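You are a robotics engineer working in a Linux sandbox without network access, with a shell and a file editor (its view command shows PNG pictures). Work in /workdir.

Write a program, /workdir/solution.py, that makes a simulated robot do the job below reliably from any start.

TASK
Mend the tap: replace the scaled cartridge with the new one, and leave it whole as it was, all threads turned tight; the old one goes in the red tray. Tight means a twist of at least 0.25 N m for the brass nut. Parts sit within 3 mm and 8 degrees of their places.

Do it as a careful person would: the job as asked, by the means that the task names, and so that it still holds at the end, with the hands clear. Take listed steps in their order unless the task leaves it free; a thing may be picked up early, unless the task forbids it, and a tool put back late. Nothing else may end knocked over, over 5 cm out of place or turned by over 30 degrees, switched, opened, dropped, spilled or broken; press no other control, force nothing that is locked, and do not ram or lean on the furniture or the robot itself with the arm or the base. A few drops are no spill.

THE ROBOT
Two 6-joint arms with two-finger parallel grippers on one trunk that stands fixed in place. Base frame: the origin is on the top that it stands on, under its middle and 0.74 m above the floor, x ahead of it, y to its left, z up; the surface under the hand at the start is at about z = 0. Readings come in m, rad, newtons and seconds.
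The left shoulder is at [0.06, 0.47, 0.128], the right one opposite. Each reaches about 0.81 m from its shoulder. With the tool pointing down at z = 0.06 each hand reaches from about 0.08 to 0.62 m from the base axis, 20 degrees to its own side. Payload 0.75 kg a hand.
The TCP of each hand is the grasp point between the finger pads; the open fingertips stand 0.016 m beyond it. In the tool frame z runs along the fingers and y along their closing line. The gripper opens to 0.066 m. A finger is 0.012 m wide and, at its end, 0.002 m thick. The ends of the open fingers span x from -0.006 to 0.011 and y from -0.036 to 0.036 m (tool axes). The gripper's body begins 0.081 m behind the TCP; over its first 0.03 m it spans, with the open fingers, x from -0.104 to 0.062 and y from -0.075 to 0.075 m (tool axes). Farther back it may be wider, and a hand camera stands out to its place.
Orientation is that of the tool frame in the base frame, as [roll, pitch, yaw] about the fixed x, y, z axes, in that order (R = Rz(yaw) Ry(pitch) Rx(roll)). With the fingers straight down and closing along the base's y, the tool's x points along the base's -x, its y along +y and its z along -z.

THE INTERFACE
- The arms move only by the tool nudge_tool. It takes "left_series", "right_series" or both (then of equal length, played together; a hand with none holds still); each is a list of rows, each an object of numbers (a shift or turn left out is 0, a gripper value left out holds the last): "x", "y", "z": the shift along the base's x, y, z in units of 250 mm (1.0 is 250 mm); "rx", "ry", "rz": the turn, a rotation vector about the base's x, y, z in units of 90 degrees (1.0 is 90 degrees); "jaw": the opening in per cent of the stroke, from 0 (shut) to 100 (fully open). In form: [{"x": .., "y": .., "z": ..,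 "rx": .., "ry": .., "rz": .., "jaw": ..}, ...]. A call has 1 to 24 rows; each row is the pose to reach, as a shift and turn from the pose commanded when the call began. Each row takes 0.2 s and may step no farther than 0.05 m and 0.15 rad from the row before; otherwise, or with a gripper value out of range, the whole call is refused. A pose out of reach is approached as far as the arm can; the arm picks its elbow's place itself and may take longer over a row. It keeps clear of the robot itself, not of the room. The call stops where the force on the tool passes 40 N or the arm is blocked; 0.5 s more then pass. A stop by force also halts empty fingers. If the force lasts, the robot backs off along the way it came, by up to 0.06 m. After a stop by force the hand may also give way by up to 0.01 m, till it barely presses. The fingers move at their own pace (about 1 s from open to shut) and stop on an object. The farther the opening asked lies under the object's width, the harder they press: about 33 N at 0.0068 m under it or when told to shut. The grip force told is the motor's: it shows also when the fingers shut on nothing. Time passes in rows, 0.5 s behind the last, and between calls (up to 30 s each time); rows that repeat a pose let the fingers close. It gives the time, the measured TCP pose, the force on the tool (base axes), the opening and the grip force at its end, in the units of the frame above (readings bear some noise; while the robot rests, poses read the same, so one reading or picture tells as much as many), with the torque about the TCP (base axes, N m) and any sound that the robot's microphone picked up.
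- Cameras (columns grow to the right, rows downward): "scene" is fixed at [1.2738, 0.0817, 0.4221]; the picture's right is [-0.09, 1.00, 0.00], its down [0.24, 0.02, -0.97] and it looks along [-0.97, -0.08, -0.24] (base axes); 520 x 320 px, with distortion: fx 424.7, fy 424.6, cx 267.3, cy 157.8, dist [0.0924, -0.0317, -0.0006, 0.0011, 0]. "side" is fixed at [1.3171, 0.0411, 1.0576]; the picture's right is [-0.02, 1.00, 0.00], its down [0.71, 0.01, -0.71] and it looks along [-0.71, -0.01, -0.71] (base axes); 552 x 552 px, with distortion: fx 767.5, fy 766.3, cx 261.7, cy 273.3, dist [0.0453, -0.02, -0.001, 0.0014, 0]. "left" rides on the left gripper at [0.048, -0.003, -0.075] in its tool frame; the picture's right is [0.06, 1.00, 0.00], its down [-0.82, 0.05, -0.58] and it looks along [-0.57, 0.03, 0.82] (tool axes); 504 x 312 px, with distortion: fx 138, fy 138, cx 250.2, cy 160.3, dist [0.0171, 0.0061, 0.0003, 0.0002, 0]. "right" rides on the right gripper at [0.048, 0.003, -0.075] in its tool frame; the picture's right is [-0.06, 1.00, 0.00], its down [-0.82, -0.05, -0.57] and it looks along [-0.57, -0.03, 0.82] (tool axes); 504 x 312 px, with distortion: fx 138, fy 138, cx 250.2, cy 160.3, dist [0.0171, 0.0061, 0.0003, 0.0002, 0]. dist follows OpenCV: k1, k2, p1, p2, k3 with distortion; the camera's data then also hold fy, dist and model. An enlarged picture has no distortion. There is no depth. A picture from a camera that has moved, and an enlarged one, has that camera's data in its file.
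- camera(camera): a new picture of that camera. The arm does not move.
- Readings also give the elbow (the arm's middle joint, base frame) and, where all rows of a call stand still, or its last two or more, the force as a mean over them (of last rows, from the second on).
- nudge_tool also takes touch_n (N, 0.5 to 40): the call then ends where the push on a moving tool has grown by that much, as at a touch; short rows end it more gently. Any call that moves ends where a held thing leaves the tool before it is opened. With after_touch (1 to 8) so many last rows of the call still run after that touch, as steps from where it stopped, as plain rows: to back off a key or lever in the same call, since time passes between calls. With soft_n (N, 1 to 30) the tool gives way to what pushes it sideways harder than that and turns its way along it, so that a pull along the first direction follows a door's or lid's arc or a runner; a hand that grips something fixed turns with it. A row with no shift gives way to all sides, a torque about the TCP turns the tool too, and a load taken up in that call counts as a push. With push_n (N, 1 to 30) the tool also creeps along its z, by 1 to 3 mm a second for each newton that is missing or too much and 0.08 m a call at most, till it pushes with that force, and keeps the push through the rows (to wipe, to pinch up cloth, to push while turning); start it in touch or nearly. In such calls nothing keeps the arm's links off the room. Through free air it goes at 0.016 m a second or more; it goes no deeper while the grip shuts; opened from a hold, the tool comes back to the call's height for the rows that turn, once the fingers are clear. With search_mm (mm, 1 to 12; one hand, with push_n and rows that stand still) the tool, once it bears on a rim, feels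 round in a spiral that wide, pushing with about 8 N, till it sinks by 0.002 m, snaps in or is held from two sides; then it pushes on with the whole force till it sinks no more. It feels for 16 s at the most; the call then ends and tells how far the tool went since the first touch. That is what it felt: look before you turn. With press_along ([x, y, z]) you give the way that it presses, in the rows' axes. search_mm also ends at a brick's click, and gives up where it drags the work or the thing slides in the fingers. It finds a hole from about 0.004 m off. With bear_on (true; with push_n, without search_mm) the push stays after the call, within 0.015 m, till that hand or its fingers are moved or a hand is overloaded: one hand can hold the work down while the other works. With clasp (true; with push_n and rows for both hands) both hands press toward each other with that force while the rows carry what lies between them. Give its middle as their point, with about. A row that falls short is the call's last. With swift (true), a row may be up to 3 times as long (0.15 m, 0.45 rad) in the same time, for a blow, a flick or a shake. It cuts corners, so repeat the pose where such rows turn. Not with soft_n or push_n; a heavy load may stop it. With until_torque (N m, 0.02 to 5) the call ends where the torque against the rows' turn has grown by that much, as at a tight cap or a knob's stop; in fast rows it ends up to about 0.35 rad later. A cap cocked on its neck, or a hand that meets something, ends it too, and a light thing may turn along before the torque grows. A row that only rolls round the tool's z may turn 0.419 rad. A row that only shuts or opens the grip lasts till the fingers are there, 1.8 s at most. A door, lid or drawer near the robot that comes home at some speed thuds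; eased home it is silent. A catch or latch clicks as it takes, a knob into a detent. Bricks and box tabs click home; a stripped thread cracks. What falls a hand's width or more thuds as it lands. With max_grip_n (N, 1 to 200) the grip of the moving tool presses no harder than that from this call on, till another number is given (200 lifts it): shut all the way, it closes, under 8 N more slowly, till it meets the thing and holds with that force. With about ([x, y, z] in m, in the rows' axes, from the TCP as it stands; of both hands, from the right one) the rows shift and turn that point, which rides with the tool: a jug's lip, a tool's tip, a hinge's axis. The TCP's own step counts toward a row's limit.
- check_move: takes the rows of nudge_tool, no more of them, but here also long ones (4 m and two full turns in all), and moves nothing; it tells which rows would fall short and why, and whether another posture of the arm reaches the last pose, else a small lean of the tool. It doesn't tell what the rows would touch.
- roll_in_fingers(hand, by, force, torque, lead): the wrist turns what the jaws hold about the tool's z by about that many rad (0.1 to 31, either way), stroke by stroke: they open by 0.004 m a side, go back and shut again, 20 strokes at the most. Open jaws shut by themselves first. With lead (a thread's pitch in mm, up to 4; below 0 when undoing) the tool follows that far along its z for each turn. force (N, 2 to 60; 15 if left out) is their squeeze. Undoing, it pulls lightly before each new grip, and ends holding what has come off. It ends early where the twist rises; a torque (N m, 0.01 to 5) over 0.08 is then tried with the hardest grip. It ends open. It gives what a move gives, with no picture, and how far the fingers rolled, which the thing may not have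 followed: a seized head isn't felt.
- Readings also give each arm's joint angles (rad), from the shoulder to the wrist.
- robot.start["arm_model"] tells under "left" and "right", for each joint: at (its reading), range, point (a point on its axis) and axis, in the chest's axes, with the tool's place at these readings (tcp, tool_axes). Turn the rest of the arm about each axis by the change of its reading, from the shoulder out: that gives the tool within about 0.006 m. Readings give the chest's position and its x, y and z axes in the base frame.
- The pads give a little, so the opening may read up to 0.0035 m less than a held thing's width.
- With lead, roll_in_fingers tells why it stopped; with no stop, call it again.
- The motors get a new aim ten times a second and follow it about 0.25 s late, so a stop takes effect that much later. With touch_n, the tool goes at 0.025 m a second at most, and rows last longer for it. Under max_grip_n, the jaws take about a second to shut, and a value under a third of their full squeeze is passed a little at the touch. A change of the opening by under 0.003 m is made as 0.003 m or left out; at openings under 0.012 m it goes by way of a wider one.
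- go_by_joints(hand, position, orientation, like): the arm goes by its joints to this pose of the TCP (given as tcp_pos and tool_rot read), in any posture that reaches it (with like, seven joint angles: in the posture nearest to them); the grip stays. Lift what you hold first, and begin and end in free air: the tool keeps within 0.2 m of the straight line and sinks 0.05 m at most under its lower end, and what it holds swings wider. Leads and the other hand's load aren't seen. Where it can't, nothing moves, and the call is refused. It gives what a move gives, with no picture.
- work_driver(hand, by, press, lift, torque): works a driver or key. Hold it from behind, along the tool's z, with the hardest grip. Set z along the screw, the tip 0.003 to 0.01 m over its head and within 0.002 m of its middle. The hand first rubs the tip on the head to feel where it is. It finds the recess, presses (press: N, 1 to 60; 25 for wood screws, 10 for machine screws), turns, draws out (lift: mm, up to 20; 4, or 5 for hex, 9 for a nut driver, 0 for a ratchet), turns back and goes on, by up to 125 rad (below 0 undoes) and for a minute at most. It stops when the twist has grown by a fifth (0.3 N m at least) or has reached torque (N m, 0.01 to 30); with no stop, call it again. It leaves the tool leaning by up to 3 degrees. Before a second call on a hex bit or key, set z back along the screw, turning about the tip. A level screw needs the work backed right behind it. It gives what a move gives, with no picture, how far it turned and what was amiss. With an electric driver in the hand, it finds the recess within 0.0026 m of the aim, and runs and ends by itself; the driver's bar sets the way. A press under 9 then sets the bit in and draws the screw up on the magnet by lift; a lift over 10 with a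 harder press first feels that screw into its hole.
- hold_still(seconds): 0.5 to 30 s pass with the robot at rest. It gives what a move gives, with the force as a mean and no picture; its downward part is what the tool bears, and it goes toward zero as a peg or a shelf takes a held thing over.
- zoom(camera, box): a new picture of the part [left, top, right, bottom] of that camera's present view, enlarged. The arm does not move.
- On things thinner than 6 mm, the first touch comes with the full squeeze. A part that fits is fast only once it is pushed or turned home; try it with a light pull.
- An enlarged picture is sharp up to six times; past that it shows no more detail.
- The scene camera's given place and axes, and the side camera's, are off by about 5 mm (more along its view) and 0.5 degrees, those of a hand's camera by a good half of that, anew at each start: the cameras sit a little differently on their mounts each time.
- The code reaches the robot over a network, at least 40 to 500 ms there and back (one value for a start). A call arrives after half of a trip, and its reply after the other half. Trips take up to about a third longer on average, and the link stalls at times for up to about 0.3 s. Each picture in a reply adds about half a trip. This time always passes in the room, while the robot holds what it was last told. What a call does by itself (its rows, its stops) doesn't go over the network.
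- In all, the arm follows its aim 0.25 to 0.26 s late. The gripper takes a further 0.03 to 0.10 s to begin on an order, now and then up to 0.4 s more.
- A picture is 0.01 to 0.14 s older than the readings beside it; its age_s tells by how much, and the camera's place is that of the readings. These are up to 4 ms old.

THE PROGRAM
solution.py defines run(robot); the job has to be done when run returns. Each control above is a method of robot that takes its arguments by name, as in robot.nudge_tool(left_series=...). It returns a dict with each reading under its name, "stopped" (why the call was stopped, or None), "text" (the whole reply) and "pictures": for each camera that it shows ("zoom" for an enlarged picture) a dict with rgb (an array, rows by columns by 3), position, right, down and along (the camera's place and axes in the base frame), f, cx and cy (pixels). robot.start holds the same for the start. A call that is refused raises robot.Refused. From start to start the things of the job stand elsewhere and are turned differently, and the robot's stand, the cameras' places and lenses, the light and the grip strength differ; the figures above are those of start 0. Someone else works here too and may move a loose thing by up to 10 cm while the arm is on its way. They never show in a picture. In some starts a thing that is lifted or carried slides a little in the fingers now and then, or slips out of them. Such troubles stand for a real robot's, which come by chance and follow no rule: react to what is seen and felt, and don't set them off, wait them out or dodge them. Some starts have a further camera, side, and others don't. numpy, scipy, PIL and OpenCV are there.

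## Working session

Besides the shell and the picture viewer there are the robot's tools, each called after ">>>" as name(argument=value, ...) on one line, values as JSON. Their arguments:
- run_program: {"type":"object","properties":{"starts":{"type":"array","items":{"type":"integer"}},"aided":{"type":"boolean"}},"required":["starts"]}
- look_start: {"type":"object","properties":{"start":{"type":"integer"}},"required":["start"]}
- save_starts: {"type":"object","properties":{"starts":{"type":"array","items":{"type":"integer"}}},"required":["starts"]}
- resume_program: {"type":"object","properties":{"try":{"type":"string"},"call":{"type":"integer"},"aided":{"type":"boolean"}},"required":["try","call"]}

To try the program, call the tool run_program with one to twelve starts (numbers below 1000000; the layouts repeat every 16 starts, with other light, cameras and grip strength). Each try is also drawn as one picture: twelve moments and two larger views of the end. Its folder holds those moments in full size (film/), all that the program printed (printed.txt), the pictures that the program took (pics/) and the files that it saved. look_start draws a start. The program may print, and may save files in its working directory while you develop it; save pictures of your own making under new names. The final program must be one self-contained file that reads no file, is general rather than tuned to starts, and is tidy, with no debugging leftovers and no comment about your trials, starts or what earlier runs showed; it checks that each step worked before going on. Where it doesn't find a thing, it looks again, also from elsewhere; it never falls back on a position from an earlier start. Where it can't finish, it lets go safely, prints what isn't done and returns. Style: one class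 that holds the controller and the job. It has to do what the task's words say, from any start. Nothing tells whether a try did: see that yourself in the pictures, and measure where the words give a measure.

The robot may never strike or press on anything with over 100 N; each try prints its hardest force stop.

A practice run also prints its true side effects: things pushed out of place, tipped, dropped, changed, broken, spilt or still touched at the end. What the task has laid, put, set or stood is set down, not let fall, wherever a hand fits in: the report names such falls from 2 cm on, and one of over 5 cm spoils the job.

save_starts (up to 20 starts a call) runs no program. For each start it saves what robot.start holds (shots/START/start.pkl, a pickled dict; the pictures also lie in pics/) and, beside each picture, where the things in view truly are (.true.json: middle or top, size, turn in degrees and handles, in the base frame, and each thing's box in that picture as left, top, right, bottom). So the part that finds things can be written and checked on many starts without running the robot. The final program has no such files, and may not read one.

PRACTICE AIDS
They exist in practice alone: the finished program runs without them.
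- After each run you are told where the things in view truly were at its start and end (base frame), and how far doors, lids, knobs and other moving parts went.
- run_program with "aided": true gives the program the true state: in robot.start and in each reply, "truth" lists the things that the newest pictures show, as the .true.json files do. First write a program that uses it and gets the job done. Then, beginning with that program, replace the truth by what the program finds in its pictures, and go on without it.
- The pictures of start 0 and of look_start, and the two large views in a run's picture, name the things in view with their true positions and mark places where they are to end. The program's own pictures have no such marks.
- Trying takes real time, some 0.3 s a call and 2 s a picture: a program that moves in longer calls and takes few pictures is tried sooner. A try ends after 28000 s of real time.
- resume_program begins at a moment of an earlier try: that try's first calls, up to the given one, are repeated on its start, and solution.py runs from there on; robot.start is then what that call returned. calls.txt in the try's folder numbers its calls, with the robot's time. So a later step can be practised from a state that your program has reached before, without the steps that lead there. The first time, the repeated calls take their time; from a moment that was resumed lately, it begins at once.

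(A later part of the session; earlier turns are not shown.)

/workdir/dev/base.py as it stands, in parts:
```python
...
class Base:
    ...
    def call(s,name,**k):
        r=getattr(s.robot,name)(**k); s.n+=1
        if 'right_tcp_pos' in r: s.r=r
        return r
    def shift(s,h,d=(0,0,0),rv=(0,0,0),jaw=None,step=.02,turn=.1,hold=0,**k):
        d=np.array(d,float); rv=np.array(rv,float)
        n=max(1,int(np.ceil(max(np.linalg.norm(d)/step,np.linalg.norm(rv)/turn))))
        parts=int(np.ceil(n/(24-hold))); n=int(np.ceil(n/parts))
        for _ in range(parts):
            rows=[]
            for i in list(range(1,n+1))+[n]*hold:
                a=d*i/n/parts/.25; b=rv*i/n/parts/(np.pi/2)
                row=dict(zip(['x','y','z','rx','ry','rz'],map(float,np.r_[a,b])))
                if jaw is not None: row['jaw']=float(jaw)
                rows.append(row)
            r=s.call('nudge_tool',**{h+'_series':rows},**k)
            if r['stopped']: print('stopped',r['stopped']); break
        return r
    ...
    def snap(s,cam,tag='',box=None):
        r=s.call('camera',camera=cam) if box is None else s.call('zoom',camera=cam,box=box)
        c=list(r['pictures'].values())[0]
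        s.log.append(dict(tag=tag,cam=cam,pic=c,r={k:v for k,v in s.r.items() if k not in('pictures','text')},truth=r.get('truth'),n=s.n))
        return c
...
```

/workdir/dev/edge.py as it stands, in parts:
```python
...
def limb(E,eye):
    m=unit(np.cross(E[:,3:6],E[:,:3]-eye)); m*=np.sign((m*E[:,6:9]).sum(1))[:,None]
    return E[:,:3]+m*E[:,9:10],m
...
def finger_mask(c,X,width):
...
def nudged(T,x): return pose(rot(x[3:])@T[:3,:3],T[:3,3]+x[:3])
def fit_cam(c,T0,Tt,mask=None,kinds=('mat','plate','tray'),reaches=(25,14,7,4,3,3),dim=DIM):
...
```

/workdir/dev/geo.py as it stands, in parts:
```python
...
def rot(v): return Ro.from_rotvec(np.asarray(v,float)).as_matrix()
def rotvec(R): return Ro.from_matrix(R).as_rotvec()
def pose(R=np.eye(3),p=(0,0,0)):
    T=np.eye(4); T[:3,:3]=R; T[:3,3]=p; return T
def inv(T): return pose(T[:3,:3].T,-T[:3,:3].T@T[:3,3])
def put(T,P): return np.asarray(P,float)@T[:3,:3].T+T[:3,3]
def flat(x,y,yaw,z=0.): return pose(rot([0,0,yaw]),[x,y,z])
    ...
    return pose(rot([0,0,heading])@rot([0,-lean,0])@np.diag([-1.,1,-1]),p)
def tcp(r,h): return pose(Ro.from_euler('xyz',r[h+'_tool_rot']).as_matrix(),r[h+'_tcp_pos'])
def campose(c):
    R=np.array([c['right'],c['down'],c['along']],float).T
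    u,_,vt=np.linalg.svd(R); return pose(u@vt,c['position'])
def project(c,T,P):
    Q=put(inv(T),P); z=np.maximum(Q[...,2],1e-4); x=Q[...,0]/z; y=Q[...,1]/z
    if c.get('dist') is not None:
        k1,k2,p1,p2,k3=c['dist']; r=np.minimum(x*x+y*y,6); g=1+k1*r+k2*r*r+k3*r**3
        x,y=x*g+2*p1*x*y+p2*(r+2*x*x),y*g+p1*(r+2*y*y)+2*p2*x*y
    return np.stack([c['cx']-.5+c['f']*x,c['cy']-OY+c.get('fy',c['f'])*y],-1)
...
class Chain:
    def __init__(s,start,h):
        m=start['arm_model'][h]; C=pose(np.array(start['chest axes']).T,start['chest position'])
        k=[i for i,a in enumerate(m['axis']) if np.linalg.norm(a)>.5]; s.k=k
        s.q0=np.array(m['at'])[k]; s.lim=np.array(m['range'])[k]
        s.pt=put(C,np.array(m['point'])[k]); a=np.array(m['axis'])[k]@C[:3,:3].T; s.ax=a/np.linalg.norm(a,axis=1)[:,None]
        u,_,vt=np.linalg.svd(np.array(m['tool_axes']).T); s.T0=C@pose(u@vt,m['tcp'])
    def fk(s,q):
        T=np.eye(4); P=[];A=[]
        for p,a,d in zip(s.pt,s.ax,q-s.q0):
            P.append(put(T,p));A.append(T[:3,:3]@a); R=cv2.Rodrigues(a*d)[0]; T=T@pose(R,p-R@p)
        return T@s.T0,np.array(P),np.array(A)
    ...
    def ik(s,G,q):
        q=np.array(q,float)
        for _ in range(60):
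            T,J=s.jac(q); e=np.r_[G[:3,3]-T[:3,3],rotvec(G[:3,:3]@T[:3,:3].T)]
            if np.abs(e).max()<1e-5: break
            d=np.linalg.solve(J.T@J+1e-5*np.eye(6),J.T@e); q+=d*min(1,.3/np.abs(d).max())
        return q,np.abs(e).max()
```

```bash
cd /workdir/dev; cat > t4.py <<'E'
import pickle,sys,time
from edge import *
np.set_printoptions(precision=2,suppress=True,linewidth=170)
for run,Tt,st in (('005_start0',flat(.453,-.092,np.radians(135)),0),('005_start5',flat(.262,-.099,np.radians(45)),5)):
    L=pickle.load(open(f'/workdir/runs/{run}/log.pkl','rb')); S=pickle.load(open(f'/workdir/shots/{st}/start.pkl','rb')); ch=Chain(S,'right')
    O=[]
    for i,l in enumerate(L[1:24]):
        c=l['pic']; T0=campose(c); F=tcp(l['r'],'right'); X=inv(F)@T0
        if i==0: X0=X
        T,obs,r,C=fit_cam(c,T0,Tt,finger_mask(c,X,l['r']['right_gripper_width']))
        E,u,n=(np.vstack([o[i] for o in obs]) for i in(2,3,4))
        qr=np.array(l['r']['right_joint angles'])[ch.k]; q,e=ch.ik(F,qr)
        O.append((c,T,E,u,n,q,l['tag'],T0,F,qr))
    def res(o,x,g):
        c,T0,E,u,n=o[:5]; T=nudged(T0,x); d=np.array(c['dist'])+[g[4],g[5],g[6],g[7],0]
        c=dict(c,f=c['f']+g[0],fy=c['fy']+g[0]+g[1],cx=c['cx']+g[2],cy=c['cy']+g[3],dist=d)
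        return ((project(c,T,limb(E,T[:3,3])[0])-u)*n).sum(1)
    G=8; g=np.zeros(G); xs=[np.zeros(6) for o in O]
    for it in range(8):
        H=np.zeros((G+6*len(O),)*2); b=np.zeros(len(H)); rr=[]
        for m,o in enumerate(O):
            r=res(o,xs[m],g); J=np.stack([(res(o,xs[m],g+1e-5*d)-r)/1e-5 for d in np.eye(G)]+[(res(o,xs[m]+1e-5*d,g)-r)/1e-5 for d in np.eye(6)],1)
            w=1/(1+(r/.5)**2); ix=np.r_[np.arange(G),G+6*m+np.arange(6)]; H[np.ix_(ix,ix)]+=J.T@(J*w[:,None]); b[ix]+=J.T@(w*r); rr.append(r)
        d=-np.linalg.solve(H+1e-6*np.eye(len(H)),b); g+=d[:G]; xs=[x+d[G+6*m:G+6*m+6] for m,x in enumerate(xs)]
        if it in(0,7):print(g[:4],g[4:]*1e3,np.median(abs(np.concatenate(rr))))
    print('sd',np.sqrt(np.diag(np.linalg.inv(H)))[:G]*.3*np.r_[1,1,1,1,1e3,1e3,1e3,1e3])
    from scipy.optimize import least_squares
    for src in ('cam','tcp','q'):
      def rs(x,show=False):
        out=[]
        for o,y in zip(O,xs):
            T=nudged(o[1],y); q=dict(tcp=o[5],q=o[9],cam=o[-1])[src] if src!='cam' else ch.ik(o[7]@inv(X0),o[5])[0]
            Xc=X0@pose(rot(x[9:12]),x[6:9]); A=ch.fk(q+x[:6])[0]; A[:2,3]+=x[12:14]; Ft=T@inv(Xc)
            e=np.r_[Ft[:3,3]-A[:3,3],rotvec(Ft[:3,:3]@A[:3,:3].T)]; out.append(e/np.r_[[.001]*3,[.003]*3])
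            if show: print(o[6].ljust(28),e[:3]*1e3,np.degrees(e[3:]))
        return np.r_[np.concatenate(out),x[:6]/.1,x[6:9]/.003,x[9:12]/.006,x[12:]/.0005]
      s=least_squares(rs,np.zeros(14),x_scale=.001); x=s.x; rs(x,src=='tcp'); print(src,s.cost,np.degrees(x[:6]),x[6:9]*1e3,np.degrees(x[9:12]))
E
python3 t4.py
```

```text
[ 3.01 -2.94  0.39  4.52] [-3.02 -0.81 -4.02  0.99] 0.1470927961746473
[ 7.53 -7.67  0.97 11.15] [-6.5  -0.53 -7.07  2.83] 0.14381073065789582
sd [0.28 0.2  0.2  0.37 0.68 0.22 0.3  0.46]
cam 487.7882988845511 [-2.2  -0.9   2.21  4.61 -0.81 -0.44] [  0.88  14.23 -19.37] [-1.9   0.16  0.1 ]
                             [ 4.24 -1.7   9.23] [-0.03  0.25 -0.17]
(-0.06, 0, 0.23, 0, 0)       [ 1.19 -1.16  3.52] [ 0.15 -0.02 -0.05]
(-0.03, 0, 0.2, 0, 0)        [0.78 0.16 0.04] [-0.11  0.15  0.06]
(-0.03, 0, 0.2, 0.6, 0)      [-0.66 -3.83  1.32] [ 1.08 -0.05  0.06]
(-0.03, 0, 0.2, 1.2, 0)      [-0.78  2.77  2.21] [-0.83  0.08  0.01]
(-0.03, 0, 0.2, 0.6, 0)      [-1.14 -3.22  0.35] [ 1.   -0.08  0.03]
(-0.03, 0, 0.2, 0, 0)        [0.1  0.13 0.51] [-0.17 -0.06 -0.05]
(-0.03, 0, 0.2, -0.6, 0)     [0.88 1.12 0.46] [-0.58  0.22 -0.16]
(-0.03, 0, 0.2, -1.2, 0)     [ 0.7  -1.85  1.35] [0.35 0.29 0.01]
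(-0.03, 0, 0.2, 0, 0)        [ 0.79 -0.75  0.88] [ 0.1   0.25 -0.01]
(-0.03, -0.05, 0.2, 0, 0)    [-0.7   1.26  1.16] [-0.22 -0.16 -0.03]
(-0.03, 0, 0.2, 0, 0)        [-0.17  0.07 -0.65] [-0.06  0.04 -0.01]
(-0.03, 0.05, 0.21, 0, 0)    [ 1.27 -1.41  1.92] [ 0.08  0.38 -0.08]
(-0.03, 0, 0.2, 0, 0)        [ 0.43  0.16 -1.45] [-0.12  0.08 -0.07]
(0, 0, 0.21, 0, 0.3)         [-4.8  -4.45  0.38] [ 1.99 -1.65  0.36]
(-0.03, 0, 0.2, 0, 0)        [-0.08 -0.76  2.36] [ 0.15 -0.07  0.01]
(-0.03, 0, 0.21, 0, -0.05)   [ 0.26 -0.53  0.68] [-0.2   0.24 -0.1 ]
(-0.03, 0, 0.2, 0, 0)        [-0.06  0.11 -1.54] [-0.08  0.02 -0.  ]
(-0.01, 0, 0.185, 0, 0)      [-0.2  -0.49  0.04] [-0.02  0.1  -0.11]
(-0.01, -0.1, 0.185, 0, 0)   [-1.46  2.35 -0.84] [-0.64 -0.19 -0.01]
(-0.01, -0.11, 0.13, 0, 0)   [-0.29  2.54 -7.77] [-0.48  0.35  0.11]
(-0.01, -0.11, 0.1, 0, 0)    [-0.67  3.39 -9.03] [-0.51 -0.02  0.23]
(-0.01, -0.11, 0.13, 0, 0)   [ 0.01  2.25 -5.03] [-0.33  0.1   0.05]
tcp 477.680606625905 [-2.13 -0.77  2.09  4.56 -0.84 -0.42] [  0.28  14.16 -20.43] [-1.81  0.2   0.14]
q 487.25681834008844 [-2.12 -0.61  1.73  4.55 -0.62 -0.44] [  0.15  13.84 -20.36] [-1.82  0.2   0.14]
[ 0.01  1.55 -0.81 -1.1 ] [-0.11 -0.13 -1.48  0.29] 0.14616692763681052
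[ 3.83  3.65 -1.3  -0.43] [-1.68 -0.   -5.39  3.44] 0.14738703114354018
sd [0.4  0.24 0.17 0.45 0.99 0.38 0.37 0.37]
cam 168.7019003572629 [ 1.21  1.06 -2.84 -4.38  4.37  1.05] [ -4.9  -14.59  -4.75] [-0.65  0.5   0.42]
                             [-3.29 -1.35  1.53] [-0.43 -0.42  0.12]
(-0.06, 0, 0.23, 0, 0)       [-2.09 -2.2   0.05] [-0.01 -0.23 -0.11]
(-0.03, 0, 0.2, 0, 0)        [ 0.    0.28 -0.28] [-0.13 -0.07 -0.12]
(-0.03, 0, 0.2, 0.6, 0)      [0.44 1.31 1.87] [-0.56 -0.05  0.66]
(-0.03, 0, 0.2, 1.2, 0)      [ 2.81 -0.2  -0.89] [-0.52  0.36  0.54]
(-0.03, 0, 0.2, 0.6, 0)      [0.3  1.3  1.64] [-0.58  0.03  0.71]
(-0.03, 0, 0.2, 0, 0)        [ 0.1   0.23 -0.55] [-0.08 -0.11 -0.03]
(-0.03, 0, 0.2, -0.6, 0)     [ 1.18 -0.4   1.06] [-0.01  0.41 -0.37]
(-0.03, 0, 0.2, -1.2, 0)     [ 1.59 -0.32  1.85] [ 0.25  0.19 -0.09]
(-0.03, 0, 0.2, 0, 0)        [-0.06 -0.52  0.12] [ 0.09 -0.11 -0.22]
(-0.03, -0.05, 0.2, 0, 0)    [ 2.24 -0.52 -0.8 ] [0.46 0.37 0.05]
(-0.03, 0, 0.2, 0, 0)        [ 0.06 -0.31 -0.4 ] [ 0.03 -0.13 -0.11]
(-0.03, 0.05, 0.21, 0, 0)    [-0.19 -2.5  -0.83] [ 0.12 -0.19 -0.06]
(-0.03, 0, 0.2, 0, 0)        [-0.25 -0.11 -0.44] [-0.02 -0.2  -0.11]
(0, 0, 0.21, 0, 0.3)         [-2.01 -2.22 -2.35] [-0.21 -0.04 -0.43]
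(-0.03, 0, 0.2, 0, 0)        [-0.88 -0.85 -0.17] [-0.08 -0.23 -0.19]
(-0.03, 0, 0.21, 0, -0.05)   [-0.54  0.55  0.49] [-0.27 -0.34 -0.01]
(-0.03, 0, 0.2, 0, 0)        [ 0.58  1.35 -0.42] [-0.13 -0.1  -0.05]
(-0.01, 0, 0.185, 0, 0)      [ 1.83  1.57 -0.38] [-0.04  0.09 -0.07]
(-0.01, -0.1, 0.185, 0, 0)   [ 0.13 -1.28 -0.24] [0.82 0.1  0.04]
(-0.01, -0.11, 0.13, 0, 0)   [-0.35  0.7  -1.25] [0.74 0.11 0.02]
(-0.01, -0.11, 0.1, 0, 0)    [-0.37  2.63 -0.62] [ 0.36 -0.11 -0.14]
(-0.01, -0.11, 0.13, 0, 0)   [-0.25  2.61 -0.62] [ 0.39 -0.03 -0.05]
tcp 172.8691147491053 [ 1.13  1.01 -2.91 -4.45  4.47  0.94] [ -4.22 -14.58  -4.36] [-0.6   0.59  0.47]
q 182.03483195896123 [ 1.08  1.03 -2.92 -4.43  4.54  0.92] [ -4.15 -14.72  -4.25] [-0.63  0.58  0.47]
```

```bash
cd /workdir/dev; cat > t5.py <<'E'
import pickle,sys,time
from edge import *
import edge
np.set_printoptions(precision=2,suppress=True,linewidth=190)
SRC=sys.argv[1]; INTR=float(sys.argv[2])
for run,Tt,st in (('005_start0',flat(.453,-.092,np.radians(135)),0),('005_start5',flat(.262,-.099,np.radians(45)),5)):
    L=pickle.load(open(f'/workdir/runs/{run}/log.pkl','rb')); S=pickle.load(open(f'/workdir/shots/{st}/start.pkl','rb')); ch=Chain(S,'right')
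    O=[]; X0=None
    for i,l in enumerate(L[0:24]):
        c=l['pic']; T0=campose(c); F=tcp(l['r'],'right'); X=inv(F)@T0
        if i==0: X0=X
        T,obs,r,C=fit_cam(c,T0,Tt,finger_mask(c,X,l['r']['right_gripper_width']))
        E,u,n=(np.vstack([o[i] for o in obs]) for i in(2,3,4)); kd=np.concatenate([np.full(len(o[1]),j) for j,o in enumerate(obs)])
        qr=np.array(l['r']['right_joint angles'])[ch.k]; q,e=ch.ik(F if SRC=='tcp' else T0@inv(X0),qr)
        ol=E[:,6:9]@Tt[:3,:3]; side=kd*4+np.argmax(np.c_[ol[:,0],-ol[:,0],ol[:,1],-ol[:,1]],1); P=put(inv(Tt),E[:,:3]); top=P[:,2]>np.array([.004,.016,.018])[kd]
        O.append((c,q,E,u,n,kd,side,top,l['tag']))
    # g: dq6, X6, tap2+yaw, intr4, bias3, side12, top2, sag3
    sd=np.r_[[.1]*6,[.003]*3,[.006]*3,[.0005]*2,1e-4,np.array([2,2,2,.005])*INTR,[.2]*3,[.0005]*12,[.001]*2,[.05]*3]
    def res(o,x,g):
        c,q,E,u,n,kd,side,top,_=o
        F,P,A=ch.fk(q); tq=np.array([np.cross(F[:3,3]-P[i],[0,0,-1])@A[i] for i in (1,2,4)]); dq=g[:6].copy(); dq[[1,2,4]]+=g[36:39]*tq
        T=nudged(ch.fk(q+dq)[0],x)@X0@pose(rot(g[9:12]),g[6:9]); T[:2,3]+=g[12:14]
        c=dict(c,f=c['f']+g[15],fy=c['fy']+g[15],cx=c['cx']+g[16],cy=c['cy']+g[17],dist=np.array(c['dist'])+[g[18],0,0,0,0])
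        E=E.copy(); E[:,:3]+=E[:,6:9]*g[22:34][side][:,None]; E[:,2]+=np.r_[0,g[34:36]][kd]*top
        return ((project(c,T,limb(E,T[:3,3])[0])-u)*n).sum(1)+g[19:22][kd]
    G=len(sd); g=np.zeros(G); xs=[np.zeros(6) for o in O]; sp=np.r_[[.0005]*3,[.002]*3]
    for it in range(7):
        pw=1/np.r_[sd,np.tile(sp,len(O))]**2; H=np.diag(pw); b=pw*np.r_[g,np.concatenate(xs)]; rr=[]
        for m,o in enumerate(O):
            r=res(o,xs[m],g); J=np.stack([(res(o,xs[m],g+1e-5*d)-r)/1e-5 for d in np.eye(G)]+[(res(o,xs[m]+1e-5*d,g)-r)/1e-5 for d in np.eye(6)],1)
            w=1/(1+(r/max(.5,10/3**it))**2)/.7**2; ix=np.r_[np.arange(G),G+6*m+np.arange(6)]; H[np.ix_(ix,ix)]+=J.T@(J*w[:,None]); b[ix]+=J.T@(w*r); rr.append(r)
        d=-np.linalg.solve(H,b); g+=d[:G]; xs=[x+d[G+6*m:G+6*m+6] for m,x in enumerate(xs)]
    print('dq',np.degrees(g[:6]),'X',g[6:9]*1e3,np.degrees(g[9:12]),'intr',g[15:18],g[18]*1e3,'bias',g[19:22],'\nsides',g[22:34]*1e3,'top',g[34:36]*1e3,'sag',np.degrees(g[36:39]),np.median(abs(np.concatenate(rr))))
    xs=np.array(xs)*np.r_[[1e3]*3,[57.3]*3]; print('rms',xs.std(0),'max',abs(xs).max(0))
    if len(sys.argv)>3:
        for o,x,r in zip(O,xs,rr): print(o[-1].ljust(28),x,'%.2f'%np.median(abs(r)))
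E
python3 t5.py tcp 1e-3; python3 t5.py cam 1e-3; python3 t5.py tcp 1
```

```text
dq [-1.64  0.05  0.16  3.89  0.88  0.22] X [-1.1  -2.93  1.54] [-0.    0.01  0.02] intr [ 0.  0. -0.] -9.292364888439919e-05 bias [-0.13 -0.13 -0.53] 
sides [-0.34 -0.95  0.25 -0.58  0.43 -0.16 -0.1   0.08 -0.36  0.32  0.62  1.3 ] top [-0.58 -0.94] sag [-0.41 -0.18  0.15] 0.09886287712395747
rms [0.29 0.15 0.16 0.06 0.04 0.04] max [0.63 0.37 0.36 0.11 0.12 0.08]
dq [ 0.71  2.27 -3.37 -4.09  3.75  0.47] X [ 0.5  -3.73 -1.19] [0.27 0.14 0.09] intr [-0.  0.  0.] -3.5581507578790146e-05 bias [-0.09  0.12  0.03] 
sides [ 0.19  0.03 -0.04  0.28  0.06 -0.67  0.11 -0.33 -2.3   0.17  0.59 -0.24] top [-0.36 -0.4 ] sag [-1.94  3.93 -0.95] 0.12224423122033307
rms [0.25 0.49 0.28 0.11 0.07 0.05] max [0.63 1.27 0.84 0.33 0.16 0.1 ]
dq [-1.68 -0.11  0.21  3.91  1.05  0.16] X [-0.2  -3.53  2.09] [-0.01 -0.01 -0.  ] intr [ 0.  0. -0.] -9.517237888126301e-05 bias [-0.12 -0.12 -0.54] 
sides [-0.28 -0.93  0.25 -0.59  0.43 -0.19 -0.12  0.07 -0.36  0.34  0.63  1.34] top [-0.57 -0.91] sag [-0.28 -0.48  1.5 ] 0.0990824681330181
rms [0.28 0.14 0.16 0.06 0.04 0.03] max [0.58 0.37 0.44 0.12 0.09 0.08]
dq [ 0.77  2.37 -3.1  -3.99  3.69  0.53] X [ 0.14 -2.63 -1.25] [0.27 0.11 0.08] intr [-0.  0.  0.] -3.464770444508922e-05 bias [-0.1   0.12  0.03] 
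sides [ 0.19  0.   -0.07  0.29  0.06 -0.68  0.1  -0.32 -2.28  0.15  0.57 -0.21] top [-0.42 -0.41] sag [-2.04  3.11  0.06] 0.12205383172792222
rms [0.28 0.49 0.26 0.1  0.06 0.04] max [0.75 1.21 0.69 0.28 0.13 0.11]
dq [-1.63  0.11  0.08  3.88  0.92  0.23] X [-0.92 -3.02  1.25] [-0.13  0.    0.02] intr [0.15 0.09 0.31] -1.244275383870845 bias [-0.16 -0.15 -0.53] 
sides [-0.32 -0.86  0.23 -0.57  0.43 -0.16 -0.11  0.07 -0.31  0.3   0.6   1.23] top [-0.56 -0.88] sag [-0.45 -0.13  0.25] 0.09916928295518923
rms [0.28 0.15 0.14 0.05 0.04 0.04] max [0.59 0.4  0.34 0.1  0.11 0.08]
dq [ 0.76  2.46 -3.34 -4.15  3.79  0.53] X [ 0.46 -3.22 -1.44] [-0.01  0.12  0.08] intr [-0.37 -0.03  0.82] -3.2405342193772126 bias [-0.05  0.16  0.08] 
sides [ 0.17  0.19 -0.12  0.28 -0.   -0.88  0.03 -0.38 -2.15  0.23  0.58 -0.33] top [-0.4  -0.41] sag [-1.97  3.46 -0.86] 0.12419788064577227
rms [0.25 0.48 0.28 0.11 0.06 0.06] max [0.62 1.28 0.72 0.33 0.15 0.13]
```

```bash
cd /workdir/dev; cat > core.py <<'E'
import numpy as np
import cv2
from scipy.ndimage import gaussian_filter1d
from scipy.spatial.transform import Rotation

UP = np.array([0.0, 0.0, 1.0])
MAT_Z = 0.008
# length, width, foot, top, edge radius, step between samples
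BOXES = {"mat": (0.5, 0.22, 0.0, 0.008, 0.001, 0.008),
         "plate": (0.14, 0.11, 0.008, 0.024, 0.0015, 0.004),
         "tray": (0.095, 0.1155, 0.008, 0.028, 0.0015, 0.005)}
BLOCKS = dict(left=6, right=6, left_eye=6, right_eye=6, scene=6, side=6, mat=3, plate=3, tray=3, jitter=6)
AT = {k: slice(sum(list(BLOCKS.values())[:i]), sum(list(BLOCKS.values())[:i + 1])) for i, k in enumerate(BLOCKS)}
STATES = sum(BLOCKS.values())


def unit(v):
    return v / np.maximum(np.linalg.norm(v, axis=-1, keepdims=True), 1e-12)
def rot(v):
    return cv2.Rodrigues(np.asarray(v, float))[0]
def rotvec(R):
    return Rotation.from_matrix(R).as_rotvec()
def pose(R=np.eye(3), p=(0, 0, 0)):
    T = np.eye(4)
    T[:3, :3], T[:3, 3] = R, p
    return T
def inv(T):
    return pose(T[:3, :3].T, -T[:3, :3].T @ T[:3, 3])
def put(T, P):
    return np.asarray(P, float) @ T[:3, :3].T + T[:3, 3]
def flat(x, y, yaw, z=0.0):
    return pose(rot([0, 0, yaw]), [x, y, z])
def nudged(T, x):
    return pose(rot(x[3:]) @ T[:3, :3], T[:3, 3] + x[:3])
def gap(A, B):
    return np.r_[B[:3, 3] - A[:3, 3], rotvec(B[:3, :3] @ A[:3, :3].T)]
def down(p, heading, lean=0.0):
    return pose(rot([0, 0, heading]) @ rot([0, -lean, 0]) @ np.diag([-1.0, 1.0, -1.0]), p)
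def rigid(axes, p):
    u, _, vt = np.linalg.svd(np.array(axes, float).T)
    return pose(u @ vt, p)
def wrap(a, period=2 * np.pi):
    return (a + period / 2) % period - period / 2
def twists(T):
    """Shifts along and turns about the axes of T, as columns (shift at the origin, turn)."""
    R, p = T[:3, :3], T[:3, 3]
    return np.block([[R, np.cross(p, R.T).T], [np.zeros((3, 3)), R]])


def project(pic, P):
    Q = put(inv(pic["T"]), P)
    z = np.maximum(Q[..., 2], 1e-4)
    x, y = Q[..., 0] / z, Q[..., 1] / z
    k1, k2, p1, p2, k3 = pic["dist"]
    r = np.minimum(x * x + y * y, pic["field"])
    g = 1 + k1 * r + k2 * r * r + k3 * r ** 3
    x, y = x * g + 2 * p1 * x * y + p2 * (r + 2 * x * x), y * g + p1 * (r + 2 * y * y) + 2 * p2 * x * y
    return np.stack([x, y], -1) * pic["f"] + pic["c"]
def rays(pic, uv):
    seen = (np.asarray(uv, float) - pic["c"]) / pic["f"]
    xy = cv2.undistortPoints(seen.reshape(-1, 1, 2), np.eye(3), pic["dist"]).reshape(seen.shape)
    return unit(np.concatenate([xy, np.ones_like(xy[..., :1])], -1) @ pic["T"][:3, :3].T)
def on_level(pic, uv, z):
    d, eye = rays(pic, uv), pic["T"][:3, 3]
    return eye + d * ((z - eye[2]) / d[..., 2])[..., None]
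def sample(image, uv, how=cv2.INTER_LINEAR):
    uv = uv.astype(np.float32)
    return cv2.remap(image, uv[..., 0], uv[..., 1], how, borderMode=cv2.BORDER_REPLICATE)
def inside(pic, uv, margin=1):
    h, w = pic["rgb"].shape[:2]
    return (uv[..., 0] > margin) & (uv[..., 0] < w - 1 - margin) & (uv[..., 1] > margin) & (uv[..., 1] < h - 1 - margin)
def paint(mask, pic, P):
    P = np.asarray(P, float)
    P = P[put(inv(pic["T"]), P)[:, 2] > 0.002]
    if len(P) > 2:
        cv2.fillConvexPoly(mask, cv2.convexHull(np.clip(project(pic, P), -3000, 3000).round().astype(np.int32)), 1)
def circle(r, z, n=24):
    a = np.arange(n) * 2 * np.pi / n
    return np.stack([r * np.cos(a), r * np.sin(a), np.full(n, z)], 1)
def corners(x, y, z):
    return np.array([[a, b, c] for a in x for b in y for c in z], float)


def box_edges(name, eye):
    sx, sy, foot, top, r, step = BOXES[name]
    rows = []
    for k, (n, half, length) in enumerate((([1, 0, 0], sx / 2, sy), ([-1, 0, 0], sx / 2, sy),
                                           ([0, 1, 0], sy / 2, sx), ([0, -1, 0], sy / 2, sx))):
        n = np.array(n, float)
        t = np.cross(UP, n)
        z = foot + r if eye @ n > half else top - r
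        for s in np.linspace(0.01 - length / 2, length / 2 - 0.01, int(length / step)):
            rows.append(np.r_[n * (half - r) + t * s + z * UP, t, n, r, k])
    return np.array(rows)
def limb(E, T, eye):
    P, t, out = put(T, E[:, :3]), E[:, 3:6] @ T[:3, :3].T, E[:, 6:9] @ T[:3, :3].T
    m = unit(np.cross(t, P - eye))
    m *= np.where((m * out).sum(1) < 0, -1, 1)[:, None]
    return P + m * E[:, 9:10], t, m
def blueness(v): return v[..., 2] - v[..., 0]
def redness(v): return v[..., 0] - v[..., 1]
def light(v): return v.mean(-1)
def edge_score(kind, a, b):
    if kind == "mat":
        return np.minimum(blueness(a) - blueness(b) - 0.2, light(b) - light(a)) * (redness(b) < 0.3) * (blueness(a) > 0.25)
    if kind == "plate":
        return (blueness(b) - blueness(a) - 0.12) * (redness(a) < 0.15) * (light(a) < light(b) + 0.3) * (blueness(b) > 0.3)
    if kind == "tray":
        return (redness(a) - redness(b) - 0.3) * (redness(a) > 0.3)
    if kind == "dark":
        return light(b) - light(a) - 0.3
def find_edges(pic, E, T, kind, reach, mask=None):
    P, t, m = limb(E, T, pic["T"][:3, 3])
    u = project(pic, P)
    along = unit(project(pic, P + 1e-4 * t) - u)
    n = along[:, ::-1] * [1, -1]
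    n *= np.sign((n * (project(pic, P + 1e-4 * m) - u)).sum(1))[:, None]
    s = np.arange(-reach - 4, reach + 4.01, 0.5)
    uv = u[:, None] + s[:, None] * n[:, None]
    colour = sum(sample(pic["rgb"], uv + k * along[:, None]) for k in (-1, 0, 1)) / 3
    free = inside(pic, uv) & (put(inv(pic["T"]), P)[:, 2:] > 0.01)
    if mask is not None:
        free &= sample(mask, uv, cv2.INTER_NEAREST) == 0
    logs = gaussian_filter1d(np.log(colour + 12), 1.2, axis=1)
    free = free & np.roll(free, 5, 1) & np.roll(free, -5, 1) & (np.abs(s) <= reach)
    score = edge_score(kind, np.roll(logs, 5, 1), np.roll(logs, -5, 1)) * free * np.maximum(1 - 0.5 * (s / reach) ** 2, 0)
    i, j = np.arange(len(E)), score.argmax(1)
    found = score[i, j] > 0.05
    j = j.clip(8, len(s) - 9)
    near = colour[i[:, None], j[:, None] + np.arange(-8, 9)]
    way = {"plate": np.array([-1.0, 0, 1])}.get(kind)
    way = (near[:, -3:].mean(1) - near[:, :3].mean(1))[:, None] if way is None else way
    slope = gaussian_filter1d((near * way).sum(-1), 1.3, axis=1, order=1, mode="nearest")
    k = slope[:, 1:-1].argmax(1) + 1
    y0, y1, y2 = slope[i, k - 1], slope[i, k], slope[i, k + 1]
    offset = s[j] + 0.5 * (k - 8 + (0.5 * (y0 - y2) / np.minimum(y0 - 2 * y1 + y2, -1e-9)).clip(-1, 1))
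    return E[found], (u + offset[:, None] * n)[found], n[found], int(free[:, len(s) // 2].sum())
def edge_errors(pic, E, T, u, n):
    P = limb(E, T, pic["T"][:3, 3])[0]
    at = project(pic, P)
    a = np.stack([((project(pic, P + 1e-5 * d) - at) * n).sum(1) / 1e-5 for d in np.eye(3)], 1)
    return ((at - u) * n).sum(1), np.hstack([a, np.cross(P, a)])
def edge_weights(E, r, spread, bias=0.25):
    run = E[:, 10].astype(int)
    return 1 / (1 + (r / (1.5 * spread)) ** 2) / (spread ** 2 + np.bincount(run)[run] * bias ** 2 / 2)


class Core:
    def __init__(self, robot):
        self.robot, self.now = robot, robot.start
        self.arms = {h: self.arm_geometry(h) for h in ("left", "right")}
        self.g = np.zeros(STATES)
        sd = np.zeros(STATES)
        self.mount = {}
        for h in ("left", "right"):
            sd[AT[h]] = [0.03, 0.02, 0.03, 0.06, 0.05, 0.02]
            sd[AT[h + "_eye"]] = [0.002] * 3 + [0.005] * 3
            raw = robot.start["pictures"][h]
            self.mount[h] = inv(self.read_pose(h)) @ rigid([raw["right"], raw["down"], raw["along"]], raw["position"])
        for c in ("scene", "side"):
            sd[AT[c]] = [0.005, 0.005, 0.01] + [0.008] * 3
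        for b in BOXES:
            sd[AT[b]] = [0.02, 0.02, 0.05]
        self.C = np.diag(sd ** 2)
        self.last_q = {h: self.joints(h) for h in self.arms}

    def arm_geometry(self, h):
        model = self.now["arm_model"][h]
        chest = pose(np.array(self.now["chest axes"]).T, self.now["chest position"])
        live = [i for i, a in enumerate(model["axis"]) if np.linalg.norm(a) > 0.5]
        return dict(live=live, at=np.array(model["at"])[live], range=np.array(model["range"])[live],
                    points=put(chest, np.array(model["point"])[live]),
                    axes=unit(np.array(model["axis"])[live] @ chest[:3, :3].T),
                    tool=chest @ rigid(model["tool_axes"], model["tcp"]))
    def forward(self, h, q):
        arm, T, points, axes = self.arms[h], np.eye(4), [], []
        for p, a, turn in zip(arm["points"], arm["axes"], q - arm["at"]):
            points.append(put(T, p))
            axes.append(T[:3, :3] @ a)
            R = rot(a * turn)
            T = T @ pose(R, p - R @ p)
        return T @ arm["tool"], np.array(points), np.array(axes)
    def inverse(self, h, goal, q):
        q = np.array(q, float)
        for _ in range(40):
            T, points, axes = self.forward(h, q)
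            error = gap(T, goal)
            if np.abs(error).max() < 2e-5:
                return q
            J = np.vstack([np.cross(axes, T[:3, 3] - points).T, axes.T])
            step = np.linalg.solve(J.T @ J + 1e-6 * np.eye(6), J.T @ error)
            q += step * min(1, 0.3 / np.abs(step).max())
        return None
    def read_pose(self, h):
        return pose(Rotation.from_euler("xyz", self.now[h + "_tool_rot"]).as_matrix(), self.now[h + "_tcp_pos"])
    def joints(self, h):
        q = np.array(self.now[h + "_joint angles"])[self.arms[h]["live"]]
        fine = self.inverse(h, self.read_pose(h), q)
        return q if fine is None or np.abs(fine - q).max() > 0.05 else fine
    def tool(self, h):
        return self.forward(h, self.joints(h) + self.g[AT[h]])[0]
    def where(self, name):
        return flat(*self.g[AT[name]])

    def call(self, name, **args):
        reply = getattr(self.robot, name)(**args)
        if "right_tcp_pos" in reply:
            self.now = reply
        return reply
    def picture(self, camera, raw):
        rgb = np.asarray(raw["rgb"], np.float32)
        f, c = np.array([raw["f"], raw.get("fy", raw["f"])]), np.array([raw["cx"], raw["cy"]]) - 0.5
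        pic = dict(camera=camera, rgb=rgb, f=f, c=c, dist=np.array(raw.get("dist", np.zeros(5)), float),
                   field=1.3 * ((np.maximum(c, rgb.shape[1::-1] - c) / f) ** 2).sum(),
                   given=rigid([raw["right"], raw["down"], raw["along"]], raw["position"]))
        if camera in self.arms:
            q = self.joints(camera)
            pic.update(q=q, width=self.now[camera + "_gripper_width"])
        self.place_camera(pic, self.g)
        return pic
    def look(self, camera, box=None):
        reply = self.call("camera", camera=camera) if box is None else self.call("zoom", camera=camera, box=box)
        return self.picture(camera, next(iter(reply["pictures"].values())))
    def place_camera(self, pic, g):
        c, moves = pic["camera"], np.zeros((6, STATES))
        if c in self.arms:
            tool, points, axes = self.forward(c, pic["q"] + g[AT[c]])
            pic["tool"] = tool = nudged(tool, g[AT["jitter"]])
            eye = g[AT[c + "_eye"]]
            pic["T"] = tool @ self.mount[c] @ pose(rot(eye[3:]), eye[:3])
            moves[:, AT[c]] = np.vstack([np.cross(points, axes).T, axes.T])
            moves[:, AT["jitter"]] = twists(pose(p=tool[:3, 3]))
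            moves[:, AT[c + "_eye"]] = twists(pic["T"])
        else:
            pic["T"] = pic["given"] @ pose(rot(g[AT[c]][3:]), g[AT[c]][:3])
            moves[:, AT[c]] = twists(pic["T"])
        return moves
    def hidden(self, pic):
        mask = np.zeros(pic["rgb"].shape[:2], np.uint8)
        tap = self.where("plate")
        paint(mask, pic, put(tap, np.vstack([circle(0.034, 0.024), circle(0.03, 0.15)])))
        paint(mask, pic, put(tap, corners([0, 0.128], [-0.018, 0.018], [0.045, 0.09])))
        paint(mask, pic, put(tap, corners([0, 0.098], [-0.014, 0.014], [0.13, 0.16])))
        if "tool" in pic:
            w = pic["width"] / 2
            finger = np.array([[0.008, w - 0.002, 0.018], [0.008, w + 0.004, 0.018], [0.014, w + 0.02, -0.03],
                               [0.018, w + 0.045, -0.06], [-0.06, w + 0.07, -0.1], [-0.06, w - 0.002, -0.1],
                               [-0.008, w - 0.002, 0.018]])
            for side in (-1, 1):
                paint(mask, pic, put(pic["tool"], finger * [1, side, 1]))
        return mask
    def register(self, pic, reaches=(6, 3, 3), names=("mat", "plate", "tray")):
        c = pic["camera"]
        g0, C = self.g.copy(), self.C.copy()
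        C[AT["jitter"], AT["jitter"]] = np.diag([0.0004] * 3 + [0.001] * 3) ** 2
        if c in self.arms:
            moved = np.abs(pic["q"] - self.last_q[c])[:5].sum()
            C[AT[c], AT[c]] += np.eye(6) * 0.002 ** 2 * moved
            self.last_q[c] = pic["q"]
        g = g0.copy()
        for reach in reaches:
            self.place_camera(pic, g)
            mask = self.hidden(pic)
            found = {}
            for name in names:
                T = flat(*g[AT[name]])
                found[name] = find_edges(pic, box_edges(name, put(inv(T), pic["T"][:3, 3])), T, name, reach, mask)
            for k in range(3):
                moves = self.place_camera(pic, g)
                H, b, fits = np.zeros((STATES, STATES)), np.zeros(STATES), {}
                for name, (E, u, n, seen) in found.items():
                    if len(E) < 6:
                        continue
                    T = flat(*g[AT[name]])
                    r, A = edge_errors(pic, E, T, u, n)
                    J = -A @ moves
                    J[:, AT[name]] += A @ twists(pose(p=T[:3, 3]))[:, [0, 1, 5]]
                    w = edge_weights(E, r, max(0.4, reach / (3 + 3 * k) - 0.3), 0.6 if name == "tray" else 0.25)
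                    H += J.T @ (J * w[:, None])
                    b += J.T @ (w * (J @ (g - g0) - r))
                    fits[name] = (int((np.abs(r) < 1).sum()), seen)
                after = np.linalg.solve(np.eye(STATES) + C @ H, C)
                g = g0 + after @ b
        self.place_camera(pic, g)
        pic["fits"], pic["found"], pic["jitter"] = fits, found, g[AT["jitter"]].copy()
        g[AT["jitter"]] = 0
        after[AT["jitter"], :] = after[:, AT["jitter"]] = 0
        self.g, self.C = g, (after + after.T) / 2
        return fits

    def rows(self, steps, jaw=None):
        rows = [dict(zip(("x", "y", "z", "rx", "ry", "rz"), map(float, s / np.r_[[0.25] * 3, [np.pi / 2] * 3]))) for s in steps]
        return rows if jaw is None else [dict(row, jaw=float(np.clip(jaw / 0.066 * 100, 0, 100))) for row in rows]
    def shift(self, h, x, jaw=None, step=0.025, turn=0.12, hold=2, **how):
        x = np.r_[x, np.zeros(6 - len(x))]
        n = max(1, int(np.ceil(max(np.linalg.norm(x[:3]) / step, np.linalg.norm(x[3:]) / turn))))
        parts = int(np.ceil(n / (24 - hold)))
        n = int(np.ceil(n / parts))
        for _ in range(parts):
            steps = [x * min(i, n) / n / parts for i in range(1, n + hold + 1)]
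            reply = self.call("nudge_tool", **{h + "_series": self.rows(steps, jaw)}, **how)
            if reply["stopped"]:
                break
        return reply["stopped"]
    def as_read(self, h, goal):
        q = self.inverse(h, goal, self.joints(h) + self.g[AT[h]])
        if q is None:
            raise RuntimeError("out of reach")
        return self.forward(h, q - self.g[AT[h]])[0]
    def move(self, h, goal, **how):
        return self.shift(h, gap(self.read_pose(h), self.as_read(h, goal)), **how)
    def settle(self, h, goal, near=0.0006, tries=5, **how):
        for i in range(tries):
            error = gap(self.tool(h), goal)
            if np.linalg.norm(error[:3]) < near and np.linalg.norm(error[3:]) < 0.012:
                break
            stop = self.move(h, goal, **how)
            if stop:
                return stop
E
cat > harness.py <<'E'
import pickle, numpy as np, cv2
from core import *
np.set_printoptions(precision=1,suppress=True,linewidth=170)
class Dev(Core):
    def __init__(s,robot,load=None):
        if load:
            s.__dict__.update(pickle.load(open(load,'rb'))); s.robot=robot; s.pics=[]
            if 'right_tcp_pos' in robot.start: s.now=robot.start
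            return
        s.n=0; s.pics=[]; s.truth={}
        super().__init__(robot)
        tr={t['name']:t for t in robot.start['truth'] if 'centre' in t}; yaw=np.radians(tr['tap body']['yaw'])
        for k,n in (('mat','blue work mat'),('plate','cover dome'),('tray','red tray')): s.g[AT[k]]=tr[n]['centre'][:2]+[yaw]
        T=s.where('plate'); s.g[AT['mat']][:2]=put(T,[.015,-.005,0])[:2]
        for k in('mat','plate'): s.C[AT[k],AT[k]]=np.diag([.0003,.0003,.001])**2
        s.C[AT['tray'],AT['tray']]=np.diag([.001,.001,.005])**2
        s.truth=tr
    def call(s,name,**a):
        r=super().call(name,**a); s.n+=1
        for t in r.get('truth') or []:
            if 'centre' in t: s.truth[t['name']]=t
        return r
    def look(s,cam,box=None,tag=''):
        p=super().look(cam,box); p['tag']=tag; p['n']=s.n; s.pics.append(p); return p
    def near(s,cam,P,half,tag=''):
        if cam in s.arms: base=s.picture(cam,s.raw[cam])
        else: base=s.picture(cam,s.raw[cam])
        u=project(base,P); h,w=base['rgb'].shape[:2]; d=half*base['f'][0]/np.linalg.norm(base['T'][:3,3]-P)
        return s.look(cam,[int(max(0,u[0]-d*w/h)),int(max(0,u[1]-d)),int(min(w,u[0]+d*w/h)),int(min(h,u[1]+d))],tag)
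    def show(s,h,tag,goal=None):
        T=inv(s.where('plate'))@s.tool(h)
        print(f"[{s.n}]",tag,'tool',T[:3,3]*1e3,'tilt',np.degrees(T[:2,2]),'hd %.1f'%np.degrees(np.arctan2(-T[1,0],-T[0,0])),'F',s.now[h+'_contact_force'],'M',s.now[h+'_moment'],'w',s.now[h+'_gripper_width'],s.now[h+'_grasp_force'],s.now.get('stopped') or '', ' '.join(l for l in s.now['text'].split('\n') if not l.startswith(('left_','right_','chest','t:','right joints','left joints'))))
    def save(s,name=None):
        d={k:v for k,v in s.__dict__.items() if k not in('robot','pics')}
        pickle.dump(d,open(name or f'state{s.n}.pkl','wb')); print('saved',s.n)
    def done(s):
        s.save()
        pickle.dump([dict(p,rgb=p['rgb'].astype(np.uint8)) for p in s.pics],open('pics.pkl','wb'))
E
cat > ../solution.py <<'E'
import sys; sys.path.insert(0,'/workdir/dev')
from harness import *
def run(robot):
    b=Dev(robot); h='right'; b.raw=robot.start['pictures']
    try:
        for c in('scene','side'): print(c,b.register(b.picture(c,b.raw[c]),(14,7,4,3)))
        c=b.where('plate')[:3,3]
        u=c-[.06,-.47,0]; hd=np.arctan2(u[1],u[0]); u/=np.linalg.norm(u); v=np.array([-u[1],u[0],0])
        b.move(h,down(c-.1*u+[0,0,.3],hd)); print(b.register(b.look(h),(25,14,7,4,3)),np.degrees(b.g[AT[h]]))
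        for du,dv,z,dh,ln in [(-.06,0,.23,0,0),(-.03,0,.2,1.2,0),(-.03,0,.2,-1.2,0),(0,0,.21,0,.3),(-.01,0,.185,0,0)]:
            G=down(c+du*u+dv*v+[0,0,z],hd+dh,ln)
            for i in range(4):
                b.move(h,G); print('   err',gap(b.tool(h),G)*1e3)
            p=b.look(h); print(b.register(p,(10,5,3)),np.degrees(b.g[AT[h]]),b.g[AT[h+'_eye']]*1e3,p['jitter']*1e3)
        b.save()
        hd=b.g[AT['plate']][2]-np.pi/2
        G=down(c+[0,0,.17],hd); b.settle(h,G); b.show(h,'above'); b.register(b.look(h)); b.look(h,[180,100,320,190]); b.near('scene',c+[0,0,.14],.06)
    finally: b.done()
E
```

```text
(no output)
```

>>> run_program(starts=[0], aided=true)

```text
start 0: the program ran to its end; ended at 57 s after 35 calls; force stops 0; side effects: none; picture: runs/006_start0/film.png
truly, at the start (base frame, m): new cartridge middle [0.331, 0.107, 0.039], turned 154.0 degrees; cover dome middle [0.453, -0.092, 0.104], turned 135.0 degrees; tap lever middle [0.427, -0.066, 0.14], turned 135.0 degrees; red tray top [0.559, -0.233, 0.012], turned 135.0 degrees; tap leaflet middle [0.196, -0.208, 0.133], turned 148.0 degrees; tap body middle [0.433, -0.072, 0.054], turned 135.0 degrees; blue work mat middle [0.445, -0.078, 0.004], turned 135.0 degrees; red tray middle [0.559, -0.233, 0.018], turned 135.0 degrees
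truly, at the end (base frame, m): new cartridge middle [0.331, 0.107, 0.039], turned 154.0 degrees; cover dome middle [0.453, -0.092, 0.104], turned 135.0 degrees; tap lever middle [0.427, -0.066, 0.14], turned 135.0 degrees; red tray top [0.559, -0.233, 0.012], turned 135.0 degrees; tap body middle [0.433, -0.072, 0.054], turned 135.0 degrees; blue work mat middle [0.445, -0.078, 0.004], turned 135.0 degrees; red tray middle [0.559, -0.233, 0.018], turned 135.0 degrees; tap leaflet middle [0.196, -0.208, 0.133], turned 148.0 degrees; green draining board middle [0.349, -0.265, -0.138], turned 45.0 degrees
scene {'mat': (125, 144), 'plate': (92, 94), 'tray': (84, 84)}
side {'mat': (140, 156), 'plate': (90, 90), 'tray': (64, 84)}
{'mat': (92, 105), 'plate': (76, 77), 'tray': (27, 51)} [-1.5 -0.3  0.6  3.5  0.8  0.2]
   err [-1.6  0.5 -1.4 -8.   0.3 -2.8]
   err [-0.4 -0.2 -0.1 -3.  -0.6 -3.8]
   err [ 0.2  0.2  0.6  3.9 -1.8  4.1]
   err [ 0.3  0.2  1.8  4.3 -3.8 -0.8]
{'mat': (91, 110), 'plate': (74, 74), 'tray': (40, 62)} [-1.7 -0.3  0.5  3.6  0.7  0.1] [-0.2 -1.2  0.1 -0.3  0.3  0.5] [ 0.1  0.  -0.1  0.1 -0.1 -0. ]
   err [  1.9   0.1  -0.2  -2.4 -14.5  -1.3]
   err [-0.7 -0.4 -0.1 -4.6 -1.4 -0.3]
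   err [-0.6 -0.3  0.4 -4.7 -1.4 -0.1]
   err [-1.7  1.2  0.9  3.9  4.2  1.7]
{'mat': (81, 79), 'plate': (83, 83), 'tray': (7, 13)} [-1.6 -0.1  0.3  3.8  0.7  0.2] [-1.1 -1.8 -0.4 -0.7 -2.2 -0.8] [ 0.   0.  -0.1  0.1 -0.   0.1]
   err [  1.9   0.1  -0.5  24.7 -14.1  -7.7]
   err [ -0.1  -2.3   8.9  15.2 -13.7   1.3]
   err [-0.9 -1.8  8.1  9.6 -8.9  1.5]
   err [-0.8 -0.2  0.9  0.  -1.   3.6]
{'mat': (70, 85), 'plate': (53, 52), 'tray': (65, 65)} [-1.6 -0.1  0.3  3.7  0.7  0.2] [-0.8 -2.1 -0.5 -0.7 -0.9  0. ] [ 0.1  0.1  0.1  0.1 -0.1 -0. ]
   err [ -0.3   0.7  -1.2 -13.5 -56.7 -18.8]
   err [-0.8  0.3 -0.  -3.4  0.6 -7. ]
   err [-0.   0.5  0.  -0.1  0.2  0.5]
   err [ 0.3  0.5 -0.7 -0.1  2.9  1.2]
{'mat': (44, 62), 'plate': (37, 36), 'tray': (40, 57)} [-1.5 -0.1  0.   3.8  0.8  0.2] [-1.  -2.4  0.1 -0.7 -0.4  0.5] [0.  0.1 0.  0.3 0.1 0. ]
   err [  3.4   2.6 -16.9 -15.9  24.4   6.6]
   err [ 1.4 -0.1  1.   3.4 -2.1 -0.9]
   err [-0.5 -1.3 -0.8 -0.7  3.9 -3.3]
   err [-1.3 -1.1  0.9 -0.9  3.9 -3. ]
{'mat': (76, 95), 'plate': (71, 70), 'tray': (60, 84)} [-1.5 -0.1  0.   3.7  0.9  0.3] [-1.  -2.7  0.4 -0.9 -0.5  0.4] [-0.  -0.1 -0.  -0.2 -0.1  0. ]
saved 27
[32] above tool [ -0.7  -0.  164.9] tilt [-0.1  0.5] hd -90.0 F [4.6, 4.7, 1.7] M [-0.03, 0.12, -0.01] w 0.066 0.0  
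saved 35
```

```bash
cd /workdir; cat > solution.py <<'E'
import sys; sys.path.insert(0,'/workdir/dev')
from harness import *
def run(robot):
    b=Dev(robot,'/workdir/runs/006_start0/state27.pkl'); h='right'
    try:
        c=b.where('plate')[:3,3]; S=np.array([.06,-.47,0])
        c=S+rot([0,0,-.22])@(c-S)
        u=c-S; hd=np.arctan2(u[1],u[0]); u/=np.linalg.norm(u); v=np.array([-u[1],u[0],0]); B=np.array([u,v,UP])
        b.move(h,down(c-.01*u+[0,0,.17],hd)); G=down(c+[0,0,.12],hd); b.move(h,G)
        def e(): x=gap(G,b.tool(h)); return np.r_[B@x[:3]*1e3,np.degrees(B@x[3:])]
        print('first',e())
        for i in range(3): b.call('hold_still',seconds=1); print('hold',e(),b.now[h+'_mean force'])
        for name,d in (('z',UP),('u',u),('v',v)):
            cum=0
            for s in [2]*4+[-2]*8+[2]*4:
                cum+=s; b.shift(h,d*s*1e-3); print(name,cum,e(),B@b.now[h+'_mean force'])
        for z in range(130,200,10):
            b.shift(h,UP*.01); print(z,e(),b.now[h+'_joint angles'],b.now['stopped'],[k for k in b.now if 'short' in k], b.now['text'].split('\n')[0])
    finally: b.done()
E
```

```text
(no output)
```

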